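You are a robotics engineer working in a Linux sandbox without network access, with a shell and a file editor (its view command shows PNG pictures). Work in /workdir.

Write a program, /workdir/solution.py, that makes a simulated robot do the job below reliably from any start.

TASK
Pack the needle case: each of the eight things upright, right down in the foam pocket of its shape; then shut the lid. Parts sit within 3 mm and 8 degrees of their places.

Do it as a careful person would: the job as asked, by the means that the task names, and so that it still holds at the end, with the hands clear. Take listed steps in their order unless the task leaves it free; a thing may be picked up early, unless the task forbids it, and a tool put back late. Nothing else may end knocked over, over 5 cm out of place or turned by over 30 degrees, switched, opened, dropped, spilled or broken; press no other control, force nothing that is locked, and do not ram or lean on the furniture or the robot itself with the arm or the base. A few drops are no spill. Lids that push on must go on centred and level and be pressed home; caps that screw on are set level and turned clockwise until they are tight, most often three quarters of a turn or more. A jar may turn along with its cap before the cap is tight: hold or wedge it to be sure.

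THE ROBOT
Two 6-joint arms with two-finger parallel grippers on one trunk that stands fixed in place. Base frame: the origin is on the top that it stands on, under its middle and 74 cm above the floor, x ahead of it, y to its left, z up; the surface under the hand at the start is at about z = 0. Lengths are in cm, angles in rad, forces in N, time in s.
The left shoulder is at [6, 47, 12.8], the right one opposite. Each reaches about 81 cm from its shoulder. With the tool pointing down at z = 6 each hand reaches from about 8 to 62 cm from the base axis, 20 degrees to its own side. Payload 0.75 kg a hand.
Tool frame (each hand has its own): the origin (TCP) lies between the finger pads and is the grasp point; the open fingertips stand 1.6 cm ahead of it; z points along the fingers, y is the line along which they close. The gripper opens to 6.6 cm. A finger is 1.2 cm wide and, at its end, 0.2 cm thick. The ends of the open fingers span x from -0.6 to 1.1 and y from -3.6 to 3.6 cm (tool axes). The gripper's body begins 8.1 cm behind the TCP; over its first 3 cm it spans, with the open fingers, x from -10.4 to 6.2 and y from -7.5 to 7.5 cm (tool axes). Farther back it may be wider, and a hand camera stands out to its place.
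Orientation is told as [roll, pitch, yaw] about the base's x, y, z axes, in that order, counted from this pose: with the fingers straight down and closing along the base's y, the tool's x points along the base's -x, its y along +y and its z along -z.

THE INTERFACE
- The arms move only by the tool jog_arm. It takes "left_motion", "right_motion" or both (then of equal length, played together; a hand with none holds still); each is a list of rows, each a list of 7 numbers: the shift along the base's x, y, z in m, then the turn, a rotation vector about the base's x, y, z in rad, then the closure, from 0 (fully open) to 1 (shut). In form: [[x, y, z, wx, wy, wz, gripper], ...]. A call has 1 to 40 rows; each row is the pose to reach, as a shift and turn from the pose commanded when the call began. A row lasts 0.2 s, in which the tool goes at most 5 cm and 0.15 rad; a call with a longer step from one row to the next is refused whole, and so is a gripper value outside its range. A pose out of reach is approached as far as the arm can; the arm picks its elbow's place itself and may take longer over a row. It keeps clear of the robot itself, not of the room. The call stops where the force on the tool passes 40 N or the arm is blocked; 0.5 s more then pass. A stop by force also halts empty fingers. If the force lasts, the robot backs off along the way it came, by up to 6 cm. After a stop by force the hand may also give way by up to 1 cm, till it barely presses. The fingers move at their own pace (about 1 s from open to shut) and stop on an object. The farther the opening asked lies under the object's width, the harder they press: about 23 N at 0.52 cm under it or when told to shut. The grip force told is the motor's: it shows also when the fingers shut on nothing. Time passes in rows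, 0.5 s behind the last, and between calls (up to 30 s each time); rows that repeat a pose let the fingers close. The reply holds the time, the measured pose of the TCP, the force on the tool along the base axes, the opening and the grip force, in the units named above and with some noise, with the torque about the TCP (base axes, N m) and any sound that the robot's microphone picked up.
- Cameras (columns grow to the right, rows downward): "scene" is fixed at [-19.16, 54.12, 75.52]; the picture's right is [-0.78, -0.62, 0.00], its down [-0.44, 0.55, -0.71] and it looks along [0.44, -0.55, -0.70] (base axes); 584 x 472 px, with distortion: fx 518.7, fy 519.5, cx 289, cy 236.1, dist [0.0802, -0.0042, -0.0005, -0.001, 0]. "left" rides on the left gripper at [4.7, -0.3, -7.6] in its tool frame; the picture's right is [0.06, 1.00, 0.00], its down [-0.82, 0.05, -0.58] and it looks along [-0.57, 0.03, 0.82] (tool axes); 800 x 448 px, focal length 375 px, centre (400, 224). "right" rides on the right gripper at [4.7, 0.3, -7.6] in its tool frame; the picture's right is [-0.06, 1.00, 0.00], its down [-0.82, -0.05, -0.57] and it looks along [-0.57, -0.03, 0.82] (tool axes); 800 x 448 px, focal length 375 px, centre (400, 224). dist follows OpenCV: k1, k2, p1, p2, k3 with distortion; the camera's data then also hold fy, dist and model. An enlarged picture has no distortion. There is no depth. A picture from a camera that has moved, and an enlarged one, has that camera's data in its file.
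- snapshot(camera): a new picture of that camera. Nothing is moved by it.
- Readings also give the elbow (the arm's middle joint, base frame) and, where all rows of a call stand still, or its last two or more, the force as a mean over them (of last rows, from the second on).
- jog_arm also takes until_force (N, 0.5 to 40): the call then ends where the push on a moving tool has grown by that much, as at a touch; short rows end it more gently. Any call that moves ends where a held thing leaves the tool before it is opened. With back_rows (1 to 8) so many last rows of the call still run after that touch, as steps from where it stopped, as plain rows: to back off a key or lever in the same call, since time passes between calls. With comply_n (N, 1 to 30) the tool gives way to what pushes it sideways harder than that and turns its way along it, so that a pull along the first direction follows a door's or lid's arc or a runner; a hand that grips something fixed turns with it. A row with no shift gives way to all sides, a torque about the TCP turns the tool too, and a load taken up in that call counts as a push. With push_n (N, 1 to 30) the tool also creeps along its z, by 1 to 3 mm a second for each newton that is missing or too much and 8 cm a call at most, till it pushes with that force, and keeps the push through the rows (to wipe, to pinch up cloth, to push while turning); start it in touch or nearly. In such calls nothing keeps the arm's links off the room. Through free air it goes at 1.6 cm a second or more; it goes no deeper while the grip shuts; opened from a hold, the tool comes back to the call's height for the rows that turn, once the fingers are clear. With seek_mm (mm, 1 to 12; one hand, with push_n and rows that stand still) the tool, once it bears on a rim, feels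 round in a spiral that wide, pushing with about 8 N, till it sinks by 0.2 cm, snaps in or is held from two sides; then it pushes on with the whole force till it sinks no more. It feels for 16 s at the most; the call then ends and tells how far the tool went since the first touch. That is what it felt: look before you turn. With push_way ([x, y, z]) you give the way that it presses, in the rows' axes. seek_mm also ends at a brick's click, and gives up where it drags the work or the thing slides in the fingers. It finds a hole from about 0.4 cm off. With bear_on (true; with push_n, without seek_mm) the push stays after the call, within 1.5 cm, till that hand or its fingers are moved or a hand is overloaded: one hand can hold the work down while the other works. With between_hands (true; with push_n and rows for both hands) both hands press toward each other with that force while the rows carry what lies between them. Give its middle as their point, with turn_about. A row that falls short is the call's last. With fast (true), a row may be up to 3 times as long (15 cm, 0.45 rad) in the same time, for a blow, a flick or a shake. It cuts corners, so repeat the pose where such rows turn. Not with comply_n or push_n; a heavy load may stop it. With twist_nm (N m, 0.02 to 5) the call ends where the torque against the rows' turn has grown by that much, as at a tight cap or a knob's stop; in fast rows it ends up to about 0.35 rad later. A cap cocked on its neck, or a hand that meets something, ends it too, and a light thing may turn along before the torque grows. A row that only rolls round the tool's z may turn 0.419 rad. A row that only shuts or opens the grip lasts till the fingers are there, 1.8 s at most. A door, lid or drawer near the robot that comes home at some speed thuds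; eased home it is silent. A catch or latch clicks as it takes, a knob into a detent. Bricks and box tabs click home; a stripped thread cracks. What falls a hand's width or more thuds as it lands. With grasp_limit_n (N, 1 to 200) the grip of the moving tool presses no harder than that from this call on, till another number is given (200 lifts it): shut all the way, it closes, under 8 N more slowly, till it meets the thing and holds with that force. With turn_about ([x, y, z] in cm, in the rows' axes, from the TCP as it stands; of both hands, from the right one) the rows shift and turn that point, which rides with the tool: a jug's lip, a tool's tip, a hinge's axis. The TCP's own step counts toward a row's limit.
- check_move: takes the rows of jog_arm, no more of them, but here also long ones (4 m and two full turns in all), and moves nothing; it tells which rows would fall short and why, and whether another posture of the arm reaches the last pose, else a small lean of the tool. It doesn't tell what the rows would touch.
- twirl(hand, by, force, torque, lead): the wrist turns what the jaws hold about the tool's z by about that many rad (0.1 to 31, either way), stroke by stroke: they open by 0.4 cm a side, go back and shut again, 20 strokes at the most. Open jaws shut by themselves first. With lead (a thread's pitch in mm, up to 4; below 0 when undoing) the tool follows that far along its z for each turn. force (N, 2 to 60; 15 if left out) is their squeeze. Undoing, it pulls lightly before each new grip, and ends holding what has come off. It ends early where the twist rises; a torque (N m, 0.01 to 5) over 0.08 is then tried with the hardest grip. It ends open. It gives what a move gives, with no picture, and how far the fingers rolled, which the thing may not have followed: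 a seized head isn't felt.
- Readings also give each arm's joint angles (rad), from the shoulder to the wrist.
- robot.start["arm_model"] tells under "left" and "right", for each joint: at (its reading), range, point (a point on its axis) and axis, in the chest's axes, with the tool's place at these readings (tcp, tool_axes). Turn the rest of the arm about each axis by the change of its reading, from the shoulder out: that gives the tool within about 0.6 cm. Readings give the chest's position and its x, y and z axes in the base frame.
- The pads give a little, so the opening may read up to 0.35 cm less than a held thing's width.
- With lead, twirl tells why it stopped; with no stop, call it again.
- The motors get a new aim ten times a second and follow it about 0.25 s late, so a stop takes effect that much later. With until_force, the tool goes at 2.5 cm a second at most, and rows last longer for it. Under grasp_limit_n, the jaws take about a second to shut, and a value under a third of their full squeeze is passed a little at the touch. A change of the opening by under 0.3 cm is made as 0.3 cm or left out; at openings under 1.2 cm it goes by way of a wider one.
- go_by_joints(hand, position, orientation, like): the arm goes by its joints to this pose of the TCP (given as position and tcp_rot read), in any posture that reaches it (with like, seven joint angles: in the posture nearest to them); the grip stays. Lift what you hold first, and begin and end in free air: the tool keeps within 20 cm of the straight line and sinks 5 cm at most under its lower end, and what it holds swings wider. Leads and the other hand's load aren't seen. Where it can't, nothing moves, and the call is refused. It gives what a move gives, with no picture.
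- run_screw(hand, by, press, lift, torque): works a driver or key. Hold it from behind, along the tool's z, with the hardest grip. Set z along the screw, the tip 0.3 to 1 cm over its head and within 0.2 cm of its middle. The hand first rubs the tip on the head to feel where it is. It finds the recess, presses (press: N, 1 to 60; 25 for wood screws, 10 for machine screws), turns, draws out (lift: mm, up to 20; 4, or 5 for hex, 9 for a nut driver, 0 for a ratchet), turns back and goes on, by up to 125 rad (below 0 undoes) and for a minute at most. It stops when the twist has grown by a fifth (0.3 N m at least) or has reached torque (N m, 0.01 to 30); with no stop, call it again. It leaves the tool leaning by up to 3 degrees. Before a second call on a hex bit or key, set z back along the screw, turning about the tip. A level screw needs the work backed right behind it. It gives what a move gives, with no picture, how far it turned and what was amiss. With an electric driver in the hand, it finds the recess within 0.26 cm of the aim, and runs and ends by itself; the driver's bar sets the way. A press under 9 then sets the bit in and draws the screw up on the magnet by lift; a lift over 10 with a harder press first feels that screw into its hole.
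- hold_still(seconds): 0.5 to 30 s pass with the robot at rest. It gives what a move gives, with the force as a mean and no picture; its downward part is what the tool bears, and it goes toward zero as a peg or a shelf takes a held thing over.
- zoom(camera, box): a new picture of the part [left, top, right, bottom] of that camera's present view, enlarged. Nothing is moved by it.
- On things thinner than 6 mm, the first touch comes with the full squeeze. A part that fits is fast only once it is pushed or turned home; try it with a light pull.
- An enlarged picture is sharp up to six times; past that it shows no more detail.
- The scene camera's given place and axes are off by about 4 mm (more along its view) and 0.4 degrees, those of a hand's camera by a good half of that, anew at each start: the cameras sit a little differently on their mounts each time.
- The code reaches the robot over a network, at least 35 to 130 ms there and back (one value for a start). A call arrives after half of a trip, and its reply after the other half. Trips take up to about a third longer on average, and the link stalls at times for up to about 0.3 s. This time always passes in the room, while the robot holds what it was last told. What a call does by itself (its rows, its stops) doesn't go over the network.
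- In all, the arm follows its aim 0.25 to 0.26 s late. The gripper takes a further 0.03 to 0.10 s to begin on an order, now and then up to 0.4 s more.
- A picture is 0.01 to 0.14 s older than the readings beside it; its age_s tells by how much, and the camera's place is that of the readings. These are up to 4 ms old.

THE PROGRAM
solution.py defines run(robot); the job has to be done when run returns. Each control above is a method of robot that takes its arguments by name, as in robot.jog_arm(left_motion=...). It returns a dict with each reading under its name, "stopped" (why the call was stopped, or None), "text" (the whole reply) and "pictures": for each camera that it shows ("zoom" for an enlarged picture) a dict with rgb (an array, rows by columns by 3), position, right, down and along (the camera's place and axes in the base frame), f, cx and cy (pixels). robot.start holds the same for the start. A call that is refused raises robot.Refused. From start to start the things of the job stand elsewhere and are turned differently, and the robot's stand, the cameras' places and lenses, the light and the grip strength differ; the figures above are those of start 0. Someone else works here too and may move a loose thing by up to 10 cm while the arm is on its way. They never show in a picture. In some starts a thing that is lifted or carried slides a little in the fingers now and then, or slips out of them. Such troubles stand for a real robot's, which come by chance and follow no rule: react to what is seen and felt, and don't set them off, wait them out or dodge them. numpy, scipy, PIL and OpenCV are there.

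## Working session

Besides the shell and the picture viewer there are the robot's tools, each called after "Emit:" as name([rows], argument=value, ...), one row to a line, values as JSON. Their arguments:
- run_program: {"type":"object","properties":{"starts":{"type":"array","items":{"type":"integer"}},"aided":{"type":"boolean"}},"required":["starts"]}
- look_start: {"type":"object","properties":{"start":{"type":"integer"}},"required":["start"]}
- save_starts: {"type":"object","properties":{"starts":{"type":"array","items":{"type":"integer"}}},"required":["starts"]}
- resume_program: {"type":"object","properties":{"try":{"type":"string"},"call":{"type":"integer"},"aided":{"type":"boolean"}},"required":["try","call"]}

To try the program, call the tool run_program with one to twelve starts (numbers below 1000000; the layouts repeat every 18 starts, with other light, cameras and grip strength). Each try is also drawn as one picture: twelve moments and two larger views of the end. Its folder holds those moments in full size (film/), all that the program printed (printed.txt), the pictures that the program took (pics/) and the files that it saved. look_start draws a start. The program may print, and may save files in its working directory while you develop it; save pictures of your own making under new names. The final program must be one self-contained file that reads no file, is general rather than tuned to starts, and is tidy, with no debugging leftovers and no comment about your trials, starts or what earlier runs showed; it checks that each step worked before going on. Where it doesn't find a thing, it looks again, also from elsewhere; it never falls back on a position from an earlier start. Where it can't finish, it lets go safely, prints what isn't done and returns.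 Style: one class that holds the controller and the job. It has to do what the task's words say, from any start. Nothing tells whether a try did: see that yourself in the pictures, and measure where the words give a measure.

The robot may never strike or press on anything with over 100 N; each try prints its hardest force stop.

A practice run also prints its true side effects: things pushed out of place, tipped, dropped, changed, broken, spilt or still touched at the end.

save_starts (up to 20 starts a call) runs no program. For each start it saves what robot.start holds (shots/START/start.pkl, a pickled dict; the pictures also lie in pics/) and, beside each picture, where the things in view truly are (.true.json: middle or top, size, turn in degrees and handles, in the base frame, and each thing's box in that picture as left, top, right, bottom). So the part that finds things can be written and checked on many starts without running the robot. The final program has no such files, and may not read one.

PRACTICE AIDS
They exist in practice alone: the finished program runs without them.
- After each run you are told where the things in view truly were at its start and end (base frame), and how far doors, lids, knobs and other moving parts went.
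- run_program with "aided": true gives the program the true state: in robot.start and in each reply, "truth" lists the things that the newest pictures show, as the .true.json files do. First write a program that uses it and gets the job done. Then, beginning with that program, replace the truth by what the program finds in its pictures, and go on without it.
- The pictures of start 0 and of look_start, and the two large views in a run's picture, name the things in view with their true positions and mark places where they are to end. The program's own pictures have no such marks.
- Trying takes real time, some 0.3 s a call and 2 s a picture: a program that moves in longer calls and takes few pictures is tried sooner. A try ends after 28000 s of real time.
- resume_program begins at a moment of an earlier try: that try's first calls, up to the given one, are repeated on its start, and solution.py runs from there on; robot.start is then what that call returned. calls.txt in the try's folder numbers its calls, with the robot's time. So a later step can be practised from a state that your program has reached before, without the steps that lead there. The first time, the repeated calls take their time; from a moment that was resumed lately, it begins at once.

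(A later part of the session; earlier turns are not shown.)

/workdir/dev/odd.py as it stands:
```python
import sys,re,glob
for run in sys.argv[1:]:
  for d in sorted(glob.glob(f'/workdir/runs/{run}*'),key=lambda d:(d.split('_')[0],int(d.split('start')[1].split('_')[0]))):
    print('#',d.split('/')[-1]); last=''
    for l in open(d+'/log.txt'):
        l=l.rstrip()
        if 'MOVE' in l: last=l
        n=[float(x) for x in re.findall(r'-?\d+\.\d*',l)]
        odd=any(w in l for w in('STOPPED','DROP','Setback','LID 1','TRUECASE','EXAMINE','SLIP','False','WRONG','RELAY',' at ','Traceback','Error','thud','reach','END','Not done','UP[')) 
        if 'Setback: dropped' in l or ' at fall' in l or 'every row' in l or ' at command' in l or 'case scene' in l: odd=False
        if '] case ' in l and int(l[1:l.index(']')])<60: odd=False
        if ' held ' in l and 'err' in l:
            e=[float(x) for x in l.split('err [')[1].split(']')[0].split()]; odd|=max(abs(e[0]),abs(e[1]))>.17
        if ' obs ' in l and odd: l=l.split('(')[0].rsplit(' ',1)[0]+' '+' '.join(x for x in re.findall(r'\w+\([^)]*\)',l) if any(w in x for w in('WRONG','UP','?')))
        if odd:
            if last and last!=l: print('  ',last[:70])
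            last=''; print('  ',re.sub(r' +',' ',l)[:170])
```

Emit:
run_program(starts=[2024,2031,2043,2044,2045,2046], aided=true)

```text
start 2024: the program ran to its end; ended at 1005 s after 486 calls; force stops 0; side effects: none; picture: runs/046_start2024/film.png
truly, at the start (base frame, cm): needle case middle [51.7, -5.8, 2.3], turned 154.0 degrees; record weight middle [38.1, -47.7, 2.0], turned -171.0 degrees; record centre middle [19.3, 33.4, 1.3], turned 87.0 degrees; record centre middle [23.3, -8.4, 1.3], turned -137.0 degrees; stylus cleaner bottle middle [51.7, 15.1, 2.8], turned -107.0 degrees; record brush middle [21.1, -20.7, 1.7], turned -19.0 degrees; stylus box middle [25.7, 9.4, 1.7], turned -123.0 degrees; stylus box middle [26.5, -34.4, 1.7], turned -99.0 degrees; music drive middle [36.2, 13.9, 2.2], turned 78.0 degrees; needle case lid middle [45.0, -19.4, 11.6], turned to 110.0 degrees (shut 0.0, open 110.0)
truly, at the end (base frame, cm): needle case middle [51.7, -5.8, 2.3], turned 154.0 degrees; record weight middle [57.6, -14.3, 4.8], turned -153.0 degrees; record centre middle [45.8, -8.4, 4.5], turned -19.0 degrees; record centre middle [51.4, -11.0, 4.5], turned -132.0 degrees; stylus cleaner bottle middle [40.6, -6.2, 4.0], turned -102.0 degrees; record brush middle [59.4, -7.1, 4.3], turned -27.0 degrees; stylus box middle [47.7, -1.6, 4.3], turned 154.0 degrees; stylus box middle [52.3, -3.8, 4.3], turned -26.0 degrees; music drive middle [43.3, 0.3, 4.0], turned -26.0 degrees
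truly, parts that move: needle case lid turns from 0 (shut) to 110 (open) degrees: 110 at the start, -0 to 110 on the way, -0 at the end
END 8 True setbacks 1

start 2031: the program ran to its end; ended at 1231 s after 569 calls; force stops 0; side effects: none; picture: runs/046_start2031/film.png
truly, at the start (base frame, cm): needle case middle [36.9, -6.8, 2.3], turned 16.0 degrees; record weight middle [40.2, -37.6, 2.0], turned 64.0 degrees; record centre middle [36.3, 23.8, 1.3], turned -7.0 degrees; record centre middle [7.6, -28.6, 1.3], turned 36.0 degrees; stylus cleaner bottle middle [46.2, 32.1, 2.8], turned -146.0 degrees; record brush middle [45.9, -25.6, 1.7], turned 65.0 degrees; stylus box middle [27.8, 15.5, 1.7], turned 168.0 degrees; stylus box middle [22.1, -34.2, 1.7], turned -130.0 degrees; music drive middle [14.8, 16.2, 2.2], turned 107.0 degrees; needle case lid middle [32.8, 7.8, 11.6], turned to 110.0 degrees (shut 0.0, open 110.0)
truly, at the end (base frame, cm): needle case middle [36.9, -6.9, 2.3], turned 15.0 degrees; record centre middle [39.7, -0.9, 4.5], turned 126.0 degrees; stylus cleaner bottle middle [45.0, 0.9, 4.0], turned 49.0 degrees; stylus box middle [37.8, -8.8, 4.3], turned 105.0 degrees; stylus box middle [42.7, -7.5, 4.3], turned -166.0 degrees; music drive middle [47.3, -5.9, 4.0], turned 15.0 degrees; needle case lid middle [36.6, -5.6, 7.3], turned to -0.0 degrees (shut 0.0, open 110.0)
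truly, parts that move: needle case lid turns from 0 (shut) to 110 (open) degrees: 110 at the start, -0 to 110 on the way, -0 at the end
END 8 True setbacks 4

start 2043: the program ran to its end; ended at 759 s after 358 calls; force stops 0; side effects: none; picture: runs/046_start2043/film.png
truly, at the start (base frame, cm): needle case middle [39.2, -7.3, 2.3], turned 74.0 degrees; record weight middle [41.0, -35.0, 2.0], turned 73.0 degrees; record centre middle [28.3, 34.3, 1.3], turned -138.0 degrees; record centre middle [12.1, -35.0, 1.3], turned 97.0 degrees; stylus cleaner bottle middle [42.2, 16.8, 2.8], turned -131.0 degrees; record brush middle [12.3, -25.5, 1.7], turned -159.0 degrees; stylus box middle [16.4, 6.9, 1.7], turned -48.0 degrees; stylus box middle [27.1, -39.7, 1.7], turned 133.0 degrees; music drive middle [30.6, 17.0, 2.2], turned 71.0 degrees; needle case lid middle [24.6, -3.1, 11.6], turned to 110.0 degrees (shut 0.0, open 110.0)
truly, at the end (base frame, cm): needle case middle [39.2, -7.3, 2.3], turned 74.0 degrees; record weight middle [32.1, -14.5, 4.8], turned 102.0 degrees; record centre middle [35.5, -1.9, 4.5], turned -152.0 degrees; record centre middle [34.0, -7.8, 4.5], turned 69.0 degrees; stylus cleaner bottle middle [36.9, 3.5, 4.0], turned -137.0 degrees; record brush middle [39.5, -14.9, 4.3], turned -106.0 degrees; stylus box middle [41.4, -7.5, 4.3], turned -15.0 degrees; stylus box middle [42.7, -2.6, 4.3], turned -105.0 degrees; music drive middle [43.6, 2.2, 4.0], turned 74.0 degrees; needle case lid middle [38.0, -6.9, 7.3], turned to -0.0 degrees (shut 0.0, open 110.0)
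truly, parts that move: needle case lid turns from 0 (shut) to 110 (open) degrees: 110 at the start, -0 to 110 on the way, -0 at the end
END 8 True setbacks 0

start 2044: the program ran to its end; ended at 1439 s after 664 calls; force stops 0; side effects: none; picture: runs/046_start2044/film.png
truly, at the start (base frame, cm): needle case middle [43.8, 4.7, 2.3], turned 107.0 degrees; record weight middle [41.0, -32.8, 2.0], turned -174.0 degrees; record centre middle [41.0, 40.2, 1.3], turned -80.0 degrees; stylus cleaner bottle middle [27.9, 24.7, 2.8], turned -35.0 degrees; record brush middle [26.2, -15.4, 1.7], turned -15.0 degrees; stylus box middle [24.4, -6.1, 1.7], turned -168.0 degrees; stylus box middle [16.9, -31.7, 1.7], turned -87.0 degrees; music drive middle [61.0, 27.5, 2.2], turned -176.0 degrees; needle case lid middle [29.2, 0.4, 11.6], turned to 110.0 degrees (shut 0.0, open 110.0)
truly, at the end (base frame, cm): needle case middle [43.8, 4.7, 2.3], turned 107.0 degrees; record weight middle [41.7, -5.3, 4.8], turned -170.0 degrees; record centre middle [39.6, 1.5, 4.5], turned -98.0 degrees; record centre middle [37.9, 7.4, 4.5], turned -2.0 degrees; stylus cleaner bottle middle [35.9, 12.6, 4.0], turned -5.0 degrees; record brush middle [48.1, -1.6, 4.3], turned 107.0 degrees; stylus box middle [45.8, 5.7, 4.3], turned -163.0 degrees; stylus box middle [44.3, 10.4, 4.3], turned -74.0 degrees; music drive middle [42.6, 15.1, 4.0], turned 107.0 degrees; needle case lid middle [42.6, 4.4, 7.3], turned to -0.0 degrees (shut 0.0, open 110.0)
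truly, parts that move: needle case lid turns from 0 (shut) to 110 (open) degrees: 110 at the start, -0 to 110 on the way, -0 at the end
END 8 True setbacks 4

start 2045: the program ran to its end; ended at 1028 s after 495 calls; force stops 0; side effects: none; picture: runs/046_start2045/film.png
truly, at the start (base frame, cm): needle case middle [34.3, -8.9, 2.3], turned -97.0 degrees; record weight middle [17.7, -27.5, 2.0], turned 95.0 degrees; record centre middle [37.5, 23.6, 1.3], turned -123.0 degrees; record centre middle [19.4, -36.3, 1.3], turned -5.0 degrees; stylus cleaner bottle middle [13.3, 21.8, 2.8], turned 16.0 degrees; record brush middle [27.3, -36.7, 1.7], turned -61.0 degrees; stylus box middle [52.8, 1.5, 1.7], turned -135.0 degrees; stylus box middle [40.3, -40.4, 1.7], turned -151.0 degrees; music drive middle [13.2, -5.1, 2.2], turned 78.0 degrees; needle case lid middle [49.4, -10.8, 11.6], turned to 110.0 degrees (shut 0.0, open 110.0)
truly, at the end (base frame, cm): needle case middle [34.3, -8.9, 2.3], turned -97.0 degrees; record weight middle [40.3, -0.5, 4.8], turned 135.0 degrees; record centre middle [38.7, -13.6, 4.5], turned 141.0 degrees; record centre middle [39.6, -7.5, 4.5], turned -123.0 degrees; stylus cleaner bottle middle [38.4, -19.2, 4.0], turned 11.0 degrees; record brush middle [33.0, -1.2, 4.3], turned -97.0 degrees; stylus box middle [31.7, -13.9, 4.3], turned 173.0 degrees; stylus box middle [32.2, -9.1, 4.3], turned -97.0 degrees; music drive middle [31.2, -18.8, 4.0], turned -97.0 degrees; needle case lid middle [35.6, -9.0, 7.3], turned to -0.0 degrees (shut 0.0, open 110.0)
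truly, parts that move: needle case lid turns from 0 (shut) to 110 (open) degrees: 110 at the start, -0 to 110 on the way, -0 at the end
END 8 True setbacks 0

start 2046: the program ran to its end; ended at 1041 s after 500 calls; force stops 0; side effects: none; picture: runs/046_start2046/film.png
truly, at the start (base frame, cm): needle case middle [24.3, 0.2, 2.3], turned 1.0 degrees; record weight middle [20.6, -29.6, 2.0], turned -54.0 degrees; record centre middle [44.3, 3.9, 1.3], turned 145.0 degrees; record centre middle [34.0, -26.6, 1.3], turned -153.0 degrees; stylus cleaner bottle middle [52.5, 10.3, 2.8], turned -71.0 degrees; record brush middle [15.4, -16.3, 1.7], turned 166.0 degrees; stylus box middle [17.7, 23.2, 1.7], turned -151.0 degrees; stylus box middle [34.9, -32.9, 1.7], turned 108.0 degrees; music drive middle [28.0, 26.5, 2.2], turned 172.0 degrees; needle case lid middle [24.0, 15.4, 11.6], turned to 110.0 degrees (shut 0.0, open 110.0)
truly, at the end (base frame, cm): needle case middle [24.3, 0.3, 2.3], turned 1.0 degrees; record weight middle [15.3, 5.0, 4.8], turned -99.0 degrees; record centre middle [22.2, 5.1, 4.5], turned -154.0 degrees; record centre middle [28.4, 5.3, 4.5], turned -122.0 degrees; stylus cleaner bottle middle [34.1, 5.6, 4.0], turned -27.0 degrees; record brush middle [17.0, -2.1, 4.3], turned -179.0 degrees; stylus box middle [24.7, -1.8, 4.3], turned 1.0 degrees; stylus box middle [29.8, -1.6, 4.3], turned -179.0 degrees; music drive middle [34.7, -1.4, 4.0], turned 1.0 degrees; needle case lid middle [24.3, 1.5, 7.3], turned to -0.0 degrees (shut 0.0, open 110.0)
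truly, parts that move: needle case lid turns from 0 (shut) to 110 (open) degrees: 110 at the start, -0 to 110 on the way, -0 at the end
END 8 True setbacks 1
```

```bash
cd /workdir; grep -h -i "setback" runs/046_*/log.txt; python3 dev/odd.py 046 | head -40
```

```text
Setback: the left hand has no room for the record brush.
[486] END [1, 1, 1, 1, 1, 1, 1, 1] True setbacks 1 cpu 64
Setback: the left hand has no room for the stylus cleaner bottle.
Setback: the left arm did not finish its move (stopped in row 23 (left hand): the held thing left the tool).
Setback: the right arm did not finish its move (stopped in row 7 (right hand): the held thing left the tool).
Setback: the left arm did not finish its move (stopped in row 8 (left hand): the held thing left the tool).
[569] END [1, 1, 1, 1, 1, 1, 1, 1] True setbacks 4 cpu 98
[358] END [1, 1, 1, 1, 1, 1, 1, 1] True setbacks 0 cpu 42
Setback: the right hand has no room for the record brush.
Setback: the right hand has no room for the record brush.
Setback: the stylus box is not where it was.
Setback: the music drive does not sit right in its pocket.
[664] END [1, 1, 1, 1, 1, 1, 1, 1] True setbacks 4 cpu 104
[495] END [1, 1, 1, 1, 1, 1, 1, 1] True setbacks 0 cpu 55
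Setback: the left hand has no room for the music drive.
[500] END [1, 1, 1, 1, 1, 1, 1, 1] True setbacks 1 cpu 61
# 046_start2024
   [48] === MOVE brush left 16.5 direct w 2.2 lean 50
   [80] CHECK brush False 0.82 [ 0.03 -0.01 0.71 -3.84 -6.75] true [-0.4 0.05 0.8 ] 12
   [83] held brush SLIP 0.84/59/0.35 0.88/109/0.81 d [ -0.59 0.03 -0.36 -12.95] err [-0.05 -0.06 0.04] tilt 13.3 vs 12
   [83] at hold < bring < bring < insert < insert < advance
   Setback: the left hand has no room for the record brush.
   [105] EXAMINE brush(53.8,29.1 0.91/1.0 err0.5) 1.026-0.00 1.005-0.00 1.004-0.00 0.990-0.00 0.990-0.00
   [105] === MOVE brush left 12.2 direct w 2.2 lean 50
   [110] case left False 117 302 cam [0. 0. 0. 0. 0. 0.] case [0. 0. 0.]
   [136] === MOVE box right 5.5 direct w 3.2 lean 20
   [163] press 1.0 False 3 [ 0.12 -0.08 1.34]
   [166] DODGE False [0. 0.01] left [-0.24 0.07]
   [178] press 1.0 False 3 [ 0.21 -0.09 1.43]
   [181] DODGE False [ 0. -0.] left [-0.24 0.07]
   [249] === MOVE drive left 4.4 direct w 1.6 lean 25
   [269] press 1.8 False 3 [ 0.05 -0.11 2.28]
   [272] DODGE False [0. 0.] left [-0.16 -0.31]
   [284] press 1.8 False 3 [ 0.04 -0.22 2.21]
   [287] DODGE False [-0. 0.] left [-0.16 -0.31]
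   [290] held drive SLIP 0.86/60/0.60 0.88/85/0.83 d [-0.02 0. 0.21 -2.28] err [-0.01 0.1 -0.07] tilt 2.1 vs 2
   [299] press 1.8 False 3 [-0.04 -0.15 2.27]
   [302] DODGE False [0. 0.] left [-0.16 -0.31]
   [318] === MOVE centre right 4.7 direct w 3.8 lean 5
   [344] press 0.4 False 3 [ 0.09 -0.06 0.75]
   [347] DODGE False [ 0. -0.] left [0.02 0.25]
   [404] === MOVE bottle left 2.1 direct w 1.6 lean 20
   [481] LID 1.7
   [486] END [1, 1, 1, 1, 1, 1, 1, 1] True setbacks 1 cpu 64
# 046_start2031
   [59] === MOVE bottle left 3.5 direct w 1.6 lean 10
   [78] at hold < bring < bring < insert < insert < advance
   Setback: the left hand has no room for the stylus cleaner bottle.
   [85] held bottle 0.88/192/0.81 0.88/191/0.81 d [ 0.04 -0.01 0.06 -0.02] err [-0.27 0.21 -0.03] tilt 0.4 vs 0
   [101] EXAMINE bottle(48.2,22.3 0.91/1.0 err0.4) 1.028-0.00 1.010-0.00 1.002-0.00 1.000-0.00 0.989-0.00
   [133] === MOVE drive left 5.7 direct w 1.6 lean 30
   [146] STOPPED stopped in row 23 (left hand): the held thing left the tool; the commanded pose is now the
   Setback: the left arm did not finish its move (stopped in row 23 (left hand): the held thing left the tool).
   [150] obs left drive(36.1,-7.4 0.86/1.0? err1.4 WRONG90)
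   [163] EXAMINE drive(36.6,-7.1 0.93/1.0 UP[ 0.9 0.4 -0. ] err0.4) 1.031-0.00 1.009-0.00 1.010-0.00 1.001-0.00 0.993-0.00
   [163] === MOVE drive right 27.5 RELAY [18.57 -9.33 0.8 ] [-0.91 -0.42 0. ] w 5.8 lean 90
```

```bash
cd /workdir && cat src/00_head.py
```

```text
"""Packs the needle case and shuts its lid.

Lengths are in cm, angles in rad, and poses are 4 x 4 matrices in the base frame. The arms read their
poses wrongly by some degrees, so the case, whose shape is known, serves to calibrate the arms and the
cameras. Each thing is then measured on the table, in the fingers and in its pocket.
"""
from types import SimpleNamespace as Record

import cv2
import numpy as np
from scipy.sparse.csgraph import dijkstra
from scipy.spatial.transform import Rotation

# ---------------------------------------------------------------------------------------------- geometry

X, Y, Z = 0, 1, 2


def shift(x=0.0, y=0.0, z=0.0):
    """A translation; arrays give a stack of them."""
    offset = np.stack(np.broadcast_arrays(x, y, z), -1)
    pose = np.tile(np.eye(4), offset.shape[:-1] + (1, 1))
    pose[..., :3, 3] = offset
    return pose


def turn(axis, angle):
    """A rotation about a coordinate axis; an array gives a stack of them."""
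    pose = np.tile(np.eye(4), np.shape(angle) + (1, 1))
    i, j = (axis + 1) % 3, (axis + 2) % 3
    pose[..., i, i] = pose[..., j, j] = np.cos(angle)
    pose[..., j, i] = np.sin(angle)
    pose[..., i, j] = -np.sin(angle)
    return pose


def nudge(step):
    """The pose of a shift and a rotation vector, given as six numbers."""
    step = np.array(step, float)
    pose = shift(step[..., 0], step[..., 1], step[..., 2])
    pose[..., :3, :3] = Rotation.from_rotvec(step[..., 3:].reshape(-1, 3)).as_matrix().reshape(step.shape[:-1] + (3, 3))
    return pose


def change(start, end):
    """The shift and the rotation vector, in base axes, that lead from one pose to another."""
    spin = Rotation.from_matrix(end[..., :3, :3] @ np.swapaxes(start[..., :3, :3], -1, -2))
    return np.concatenate([end[..., :3, 3] - start[..., :3, 3], spin.as_rotvec()], -1)


def moved(pose, step):
    """The pose after such a change."""
    result = nudge(step) @ pose
    result[..., :3, 3] = pose[..., :3, 3] + np.asarray(step)[..., :3]
    return result


def inverse(pose):
    return np.linalg.inv(pose)


def carry(pose, points):
    """Points (n x 3) taken through a pose or a stack of poses."""
    return np.atleast_2d(points) @ np.swapaxes(pose[..., :3, :3], -1, -2) + pose[..., None, :3, 3]


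def length(vectors):
    return np.linalg.norm(vectors, axis=-1)


def grid(*values):
    """All combinations of the values, one to a row."""
    return np.stack(np.meshgrid(*values, indexing='ij'), -1).reshape(-1, len(values)).astype(float)


CORNERS = grid([-1, 1], [-1, 1], [-1, 1])


def circle(count):
    return np.linspace(0, 2 * np.pi, count, endpoint=False)


def box(pose, half, radius=0.0):
    """An obstacle: a box that is padded all round by the radius."""
    return Record(into=inverse(pose), half=np.array(half, float), radius=radius)


def distances(points, boxes):
    """How far each point lies outside the nearest of the boxes."""
    flat = points.reshape(-1, 3).T.astype(np.float32)
    least = np.full(flat.shape[1], 99.0, np.float32)
    for solid in boxes:
        into, half = solid.into.astype(np.float32), solid.half.astype(np.float32)
        beyond = np.abs(into[:3, :3] @ flat + into[:3, 3:]) - half[:, None]
        outside = np.sqrt((np.maximum(beyond, 0) ** 2).sum(0))
        least = np.minimum(least, outside + np.minimum(beyond.max(0), 0) - solid.radius)
    return least.reshape(points.shape[:-1])


def hidden(eye, points, boxes):
    """Whether a box lies between the eye and each point."""
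    hit = np.zeros(np.broadcast_shapes(np.shape(eye), points.shape)[:-1], bool)
    for solid in boxes:
        start, half = carry(solid.into, eye), solid.half + solid.radius
        way = carry(solid.into, points) - start + 1e-9
        first, second = (-half - start) / way, (half - start) / way
        enter, leave = np.minimum(first, second).max(-1), np.maximum(first, second).min(-1)
        hit |= (enter < leave) & (enter < 1) & (leave > 0)
    return hit


def cheapest_way(prices, price_of):
    """The cheapest way from node 0 to node 1, or None. The prices of the legs are low guesses, and a
    function gives the true price of those that are worth it."""
    known = np.zeros(prices.shape, bool)
    while True:
        totals, onward = dijkstra(prices, indices=1, return_predecessors=True)
        if np.isinf(totals[0]):
            return None
        way = [0]
        while way[-1] != 1:
            way.append(onward[way[-1]])
        if known[way[:-1], way[1:]].all():
            return way
        for i, j in zip(way, way[1:]):
            if not known[i, j]:
                prices[i, j] = prices[j, i] = price_of(i, j)
                known[i, j] = known[j, i] = True
            if np.isinf(prices[i, j]):
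                break


# ---------------------------------------------------------------------------------------------- the robot

ARMS = ('left', 'right')
SIDE = {'left': 1, 'right': -1}
JOINT_SIGNS = {'left': np.array([-1, 1, 1, -1, 1, -1]), 'right': np.ones(6)}
SHOULDER_X, SHOULDER_Y, SHOULDER_Z = 6.0, 47.0, 12.8
UPPER_ARM, ELBOW_OFFSET, FOREARM, HAND = 30.0, 6.0, 30.0, 19.97
LOWEST = np.array([-2.6, -1.6, 0.42, -2.4, 0.25, -2.9])
HIGHEST = np.array([2.6, 1.17, 2.9, 2.4, 2.1, 2.9])
SAG = np.array([0, -0.025, -0.004, 0, 0, 0])
PLAY = np.array([0.005, 0.010, 0.006, 0.002, 0.002, 0.005])
OPEN = 6.6
DOWN = turn(Y, np.pi)
PINCH = shift(0.37, 0.0, 1.5)
HOVER, BACK = shift(z=4.5), shift(z=-4.5)
TAKING_ROOM, LEAVING_ROOM = 1.6, 0.8

# Balls (x, y, z, radius) in the tool frame that cover the hand. A finger's y counts from its pad.
FINGER_BALLS = np.array([[x, y, z, radius] for xs, y, z, radius in (
    ((0.0, 0.75), 0.1, 1.45, 0.15), ((-0.1, 0.7), 0.35, 0.7, 0.5), ((-0.35, 0.7), 0.65, -0.5, 0.85),
    ((-0.6, 0.75), 1.05, -2.0, 1.2), ((-1.1, 0.3, 1.7), 1.4, -4.0, 1.6), ((-1.0, 1.7), 1.4, -6.2, 1.8)) for x in xs])
HAND_BALLS = np.array([[x, y, -9.6, 2.3] for x in (-1.4, 1.4) for y in (-6, -3, 0, 3, 6)] + [
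    [4.7, 0, -8.3, 2.2], [-8.6, -1.1, -9.9, 2.4], [-8.6, 1.1, -9.9, 2.4], [-6.8, 0, -12.2, 3.4],
    [0, 0, -13, 4.3], [0, 0, -16.5, 4.2], [0, 0, -20, 4.5]])
FINGER_SHAPES = [np.array([[0.87, 0.18, 1.58], [0.87, 0, 1.58], [-0.13, 0, 1.6], [-0.13, 0.18, 1.6],
                           [-2.5, 0.65, -4.9], [2.15, 3.05, -4.9], [2.15, 0.65, -4.9], [-2.5, 3.05, -4.9]]),
                 np.array([[x, y, z] for x, z in ((1.5, -2), (2.85, -4.3), (3.0, -5.3), (-1, -4.5), (1, -6))
                           for y in (0.45, 1.0 - 0.4 * z)])]
MAST = [box(shift(z=2.5), (0, 0, 2.5), 5.8), box(shift(-7.9, 0, 31) @ turn(Y, -0.3), (0, 0, 27), 3.0)]
FEET = [box(shift(SHOULDER_X - 5, side * SHOULDER_Y), (5, 0, 6), 10.7) for side in SIDE.values()]


def limbs(arm, joints):
    """The poses of upper arm, forearm and tool at these joint angles."""
    waist, shoulder, elbow, roll, pitch, twist = np.moveaxis(joints, -1, 0)
    upper = shift(SHOULDER_X, SIDE[arm] * SHOULDER_Y, SHOULDER_Z) @ turn(Z, waist) @ turn(Y, shoulder)
    fore = upper @ shift(ELBOW_OFFSET, 0, UPPER_ARM) @ turn(Y, elbow)
    return upper, fore, fore @ shift(z=FOREARM) @ turn(Z, roll) @ turn(Y, pitch) @ turn(Z, twist) @ shift(z=HAND)


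def tool_pose(arm, joints):
    return limbs(arm, joints)[2]


def solve_joints(arm, tool):
    """The joint angles that put the tool at a pose; not numbers where it is out of reach."""
    wrist = tool[..., :3, 3] - HAND * tool[..., :3, Z] - [SHOULDER_X, SIDE[arm] * SHOULDER_Y, SHOULDER_Z]
    upper, offset = np.hypot(UPPER_ARM, ELBOW_OFFSET), np.arctan2(ELBOW_OFFSET, UPPER_ARM)
    cosine = (length(wrist) ** 2 - upper ** 2 - FOREARM ** 2) / (2 * upper * FOREARM)
    bend = np.arccos(np.where(np.abs(cosine) <= 1, cosine, np.nan))
    waist = np.arctan2(wrist[..., Y], wrist[..., X])
    shoulder = (np.arctan2(length(wrist[..., :2]), wrist[..., Z]) - offset
                - np.arctan2(FOREARM * np.sin(bend), upper + FOREARM * cosine))
    rest = turn(Y, -shoulder - bend - offset) @ turn(Z, -waist) @ tool
    return np.stack([waist, shoulder, bend + offset, np.arctan2(rest[..., Y, Z], rest[..., X, Z]),
                     np.arccos(np.clip(rest[..., Z, Z], -1, 1)), np.arctan2(rest[..., Z, Y], -rest[..., Z, X])], -1)


def reserve(joints):
    """How far the joints stay from their limits; negative where a pose can't be reached."""
    return np.nan_to_num(np.minimum(joints - LOWEST, HIGHEST - joints).min(-1), nan=-1.0)


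def arm_balls(arm, joints, gap):
    """Centres and radii of balls that cover the arm."""
    upper, fore, tool = limbs(arm, joints)
    parts = [(tool @ shift(y=side * gap / 2), FINGER_BALLS * [1, side, 1, 1]) for side in (1, -1)]
    parts += [(tool, HAND_BALLS), (fore, grid([0], [0], np.arange(0, 30, 4.5), [4.5])),
              (upper, grid([0], [0], [14, 22, 29], [5.0]))]
    return (np.concatenate([carry(pose, balls[:, :3]) for pose, balls in parts], -2),
            np.concatenate([balls[:, 3] for _, balls in parts]))


# ---------------------------------------------------------------------------------------------- the things

def lathe(*profile):
    """Points on a turned shape, from (radius, height) pairs."""
    return np.array([[r * np.cos(angle), r * np.sin(angle), z] for r, z in profile for angle in circle(40)])


def block(half_x, half_y, low, high, fillet):
    """Points on a box with rounded edges."""
    ways = np.array([way for way in grid(range(3), range(3), range(3)) if way.max() == 2])
    corner = np.array([half_x, half_y, (high - low) / 2]) - fillet + fillet * ways / length(ways)[:, None]
    return np.vstack([corner * signs for signs in CORNERS]) + [0, 0, (low + high) / 2]


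def grip(width, height, slide=0.0, across=Y, lean=np.pi, price=0.0):
    """Ways to pinch a thing across an axis: tool poses in its frame, each with the width and a price."""
    leans, slides = grid(np.arange(-lean, lean, np.pi / 36), np.unique(np.linspace(-slide, slide, 5))).T
    axes = {X: [turn(Z, np.pi / 2)], Y: [np.eye(4)], Z: [turn(X, np.pi / 2), turn(X, -np.pi / 2)]}[across]
    return [Record(pose=shift(x, 0, height) @ axis @ turn(Y, angle) @ DOWN @ inverse(PINCH), width=width,
                   price=price + 0.5 * abs(x)) for axis in axes for angle, x in zip(leans, slides)]


# Lowest and highest hue in degrees, and least saturation.
COLOURS = {'maroon': (-35, -3, 0.3), 'red': (-8, 11, 0.42), 'orange': (12, 36, 0.38), 'wood': (11, 37, 0.33),
           'brass': (33, 58, 0.38), 'yellow': (36, 66, 0.35), 'green': (105, 165, 0.3), 'blue': (-160, -122, 0.3)}

# A thing stands on the origin of its frame, with its length along x, and looks the same in so many
# turns about z. It is a stack of convex slabs, each with its colour if that isn't black or white.
ROUND = 24
WEIGHT = Record(
    name='record weight', half=np.array([2.6, 2.6, 1.95]), turns=ROUND, colour='brass',
    slabs=[(lathe((2.57, 0), (2.6, 0.03), (2.6, 1.77), (2.57, 1.8)), 'brass'),
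           (lathe((1.2, 1.8), (1.2, 3.81), (1.11, 3.9)), 'brass')],
    grips=grip(2.4, 2.6, lean=np.pi / 3) + grip(5.2, 0.9, price=3.0))
CENTRE = Record(
    name='record centre', half=np.array([1.9, 1.9, 1.3]), turns=ROUND, colour='red',
    slabs=[(lathe((1.85, 0), (1.9, 0.05), (1.9, 2.08), (1.6, 2.35), (1.0, 2.5), (0.36, 2.6)), 'red'),
           (lathe((0.36, 2.6), (0.36, 2.61)), None)],
    grips=grip(3.8, 1.55, lean=np.pi / 3) + grip(3.8, 0.9, price=3.0))
BOTTLE = Record(
    name='stylus cleaner bottle', half=np.array([1.2, 1.2, 2.8]), turns=ROUND, colour='green',
    slabs=[(lathe((1.1, 0), (1.2, 0.1), (1.2, 1.15)), 'green'), (lathe((1.21, 1.15), (1.21, 2.95)), None),
           (lathe((1.2, 2.95), (1.2, 3.72), (0.81, 4.1)), 'green'),
           (lathe((0.81, 4.1), (0.81, 5.5), (0.71, 5.6)), 'green')],
    grips=grip(1.6, 4.65, lean=np.pi / 3) + grip(2.4, 2.6, price=3.0))
BRUSH = Record(
    name='record brush', half=np.array([4.2, 1.1, 1.7]), turns=2, colour='wood',
    slabs=[(block(4.07, 0.97, 0, 0.8, 0.1), 'maroon'), (block(4.2, 1.1, 0.8, 3.4, 0.4), 'wood')],
    grips=grip(2.2, 2.15, slide=2.4) + grip(2.2, 1.4, price=3.0) + grip(3.4, 1.7, slide=2.4, across=Z, price=3.0))
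STYLUS_BOX = Record(
    name='stylus box', half=np.array([1.6, 1.6, 1.7]), turns=4, colour='orange',
    slabs=[(block(1.6, 1.6, 0, 3.4, 0.16), 'orange'), (lathe((1.08, 3.4), (1.08, 3.41)), None)],
    grips=grip(3.2, 2.2) + grip(3.2, 1.6, price=3.0))
DRIVE = Record(
    name='music drive', half=np.array([2.9, 0.8, 2.2]), turns=2, colour='blue',
    slabs=[(block(2.9, 0.8, 0, 4.4, 0.24), 'blue')],
    grips=grip(1.6, 3.2, slide=1.6) + grip(5.8, 3.2, across=X, price=3.0)
    + grip(1.6, 2.2, price=3.0) + grip(5.8, 2.2, across=X, price=4.0))
KINDS = (WEIGHT, CENTRE, BOTTLE, BRUSH, STYLUS_BOX, DRIVE)


def middle(thing):
    return carry(thing.pose, [0, 0, thing.kind.half[Z]])[0]


def thing_box(thing):
    return box(thing.pose @ shift(z=thing.kind.half[Z]), thing.kind.half)


def same_place(first, second):
    """Whether two sightings take up the same room."""
    return (length(middle(first) - middle(second)) < 3.0
            or min(distances(middle(a), [thing_box(b)]) for a, b in ((first, second), (second, first))) < 1.0)


def alike(kind):
    """The turns after which a thing looks the same."""
    return turn(Z, circle(kind.turns))


def resting(kind):
    """The ways in which a thing can lie with its middle over the origin, each with the number of
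    quarter turns in the fingers that it takes to stand it up."""
    ways = [(np.eye(4), 0), (turn(Y, np.pi / 2), 1), (turn(Y, np.pi), 2)]
    if kind.turns == 2:
        ways.append((turn(X, np.pi / 2), 1 if 2 * kind.half[X] < OPEN else 2))
    return [(shift(z=np.abs(way[Z, :3]) @ kind.half) @ way @ shift(z=-kind.half[Z]), steps) for way, steps in ways]


def lying_poses(kind):
    """Poses that cover those ways, turned all round."""
    poses = []
    for way, _ in resting(kind):
        turns = kind.turns if abs(way[Z, Z]) > 0.5 else 1
        poses += list(turn(Z, circle(ROUND)[:ROUND // turns]) @ way)
    return poses


def lies_alike(kind, first, second):
    """Whether a thing has the same side up at two poses, and its top the same way if it doesn't stand."""
    same_side = kind.turns > 2 or abs(first[Z, :2] @ second[Z, :2]) + first[Z, Z] * second[Z, Z] > 0.9
    return same_side and first[:3, Z] @ second[:3, Z] > 0.9


# ---------------------------------------------------------------------------------------------- the case

# The case's frame lies on the table under the middle of the foam, with y toward the hinge.
CASE_X, CASE_Y, RIM_Z, RIM_WIDTH, FOAM_Z = 13.53, 8.04, 4.58, 0.48, 4.2
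CHAMFER, CLEARANCE = 0.155, 0.08
HINGE = shift(0, 8.3, 4.6)
LID_OPEN, LID_LENGTH, LID_DEPTH = np.radians(110), 16.34, 3.5
POCKETS = [(WEIGHT, shift(-9.0, 3.5, 2.8)), (CENTRE, shift(-2.0, 3.5, 3.2)), (CENTRE, shift(4.2, 3.5, 3.2)),
           (BOTTLE, shift(9.8, 3.8, 1.2)), (BRUSH, shift(-7.4, -3.7, 2.6)), (STYLUS_BOX, shift(0.4, -3.5, 2.6)),
           (STYLUS_BOX, shift(5.4, -3.5, 2.6)), (DRIVE, shift(10.3, -3.2, 1.8) @ turn(Z, np.pi / 2))]


def rectangle(half_x, half_y, count):
    """Points along the sides of a rectangle, and the outward normals there."""
    normals = np.repeat([[1.0, 0, 0], [0, 1, 0], [-1, 0, 0], [0, -1, 0]], count, 0)
    along = np.tile(np.linspace(-0.82, 0.82, count), 4)[:, None] * np.cross([0, 0, 1], normals)
    return (normals + along) * [half_x, half_y, 0], normals


def pocket_edge(kind):
    """Points round the floor of the pocket for a thing, and the outward normals there."""
    if kind.turns == ROUND:
        return lathe((kind.half[X] + CLEARANCE, 0)), lathe((1, 0))
    return rectangle(*kind.half[:2] + CLEARANCE, 9)


def pocket_margin(kind, points):
    """How far points lie within the pocket's walls, seen from above."""
    if kind.turns == ROUND:
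        return kind.half[X] + CLEARANCE - length(points[..., :2])
    return (kind.half[:2] + CLEARANCE - np.abs(points[..., :2])).min(-1)


# ---------------------------------------------------------------------------------------------- calibration

# The unknowns: joint offsets, camera mounts, the case's x, y and yaw, and what is amiss in a single view.
OFFSETS = {'left': slice(0, 6), 'right': slice(6, 12)}
MOUNTS = {'left': slice(12, 18), 'right': slice(18, 24), 'scene': slice(24, 30)}
CASE, VIEW = slice(30, 33), slice(33, 39)
VIEW_SPREAD = np.array([0.04] * 3 + [0.0012] * 3)
SPREAD = np.r_[[0.02, 0.01, 0.01, 0.04, 0.025, 0.04] * 2, ([0.3] * 3 + [0.005] * 3) * 2, [0.6] * 3, [0.008] * 3,
               20, 20, 1, VIEW_SPREAD]
```

```bash
cd /workdir && cp packer.py solution.py && cp packer.py dev/cand2.py
```

```text
(no output)
```

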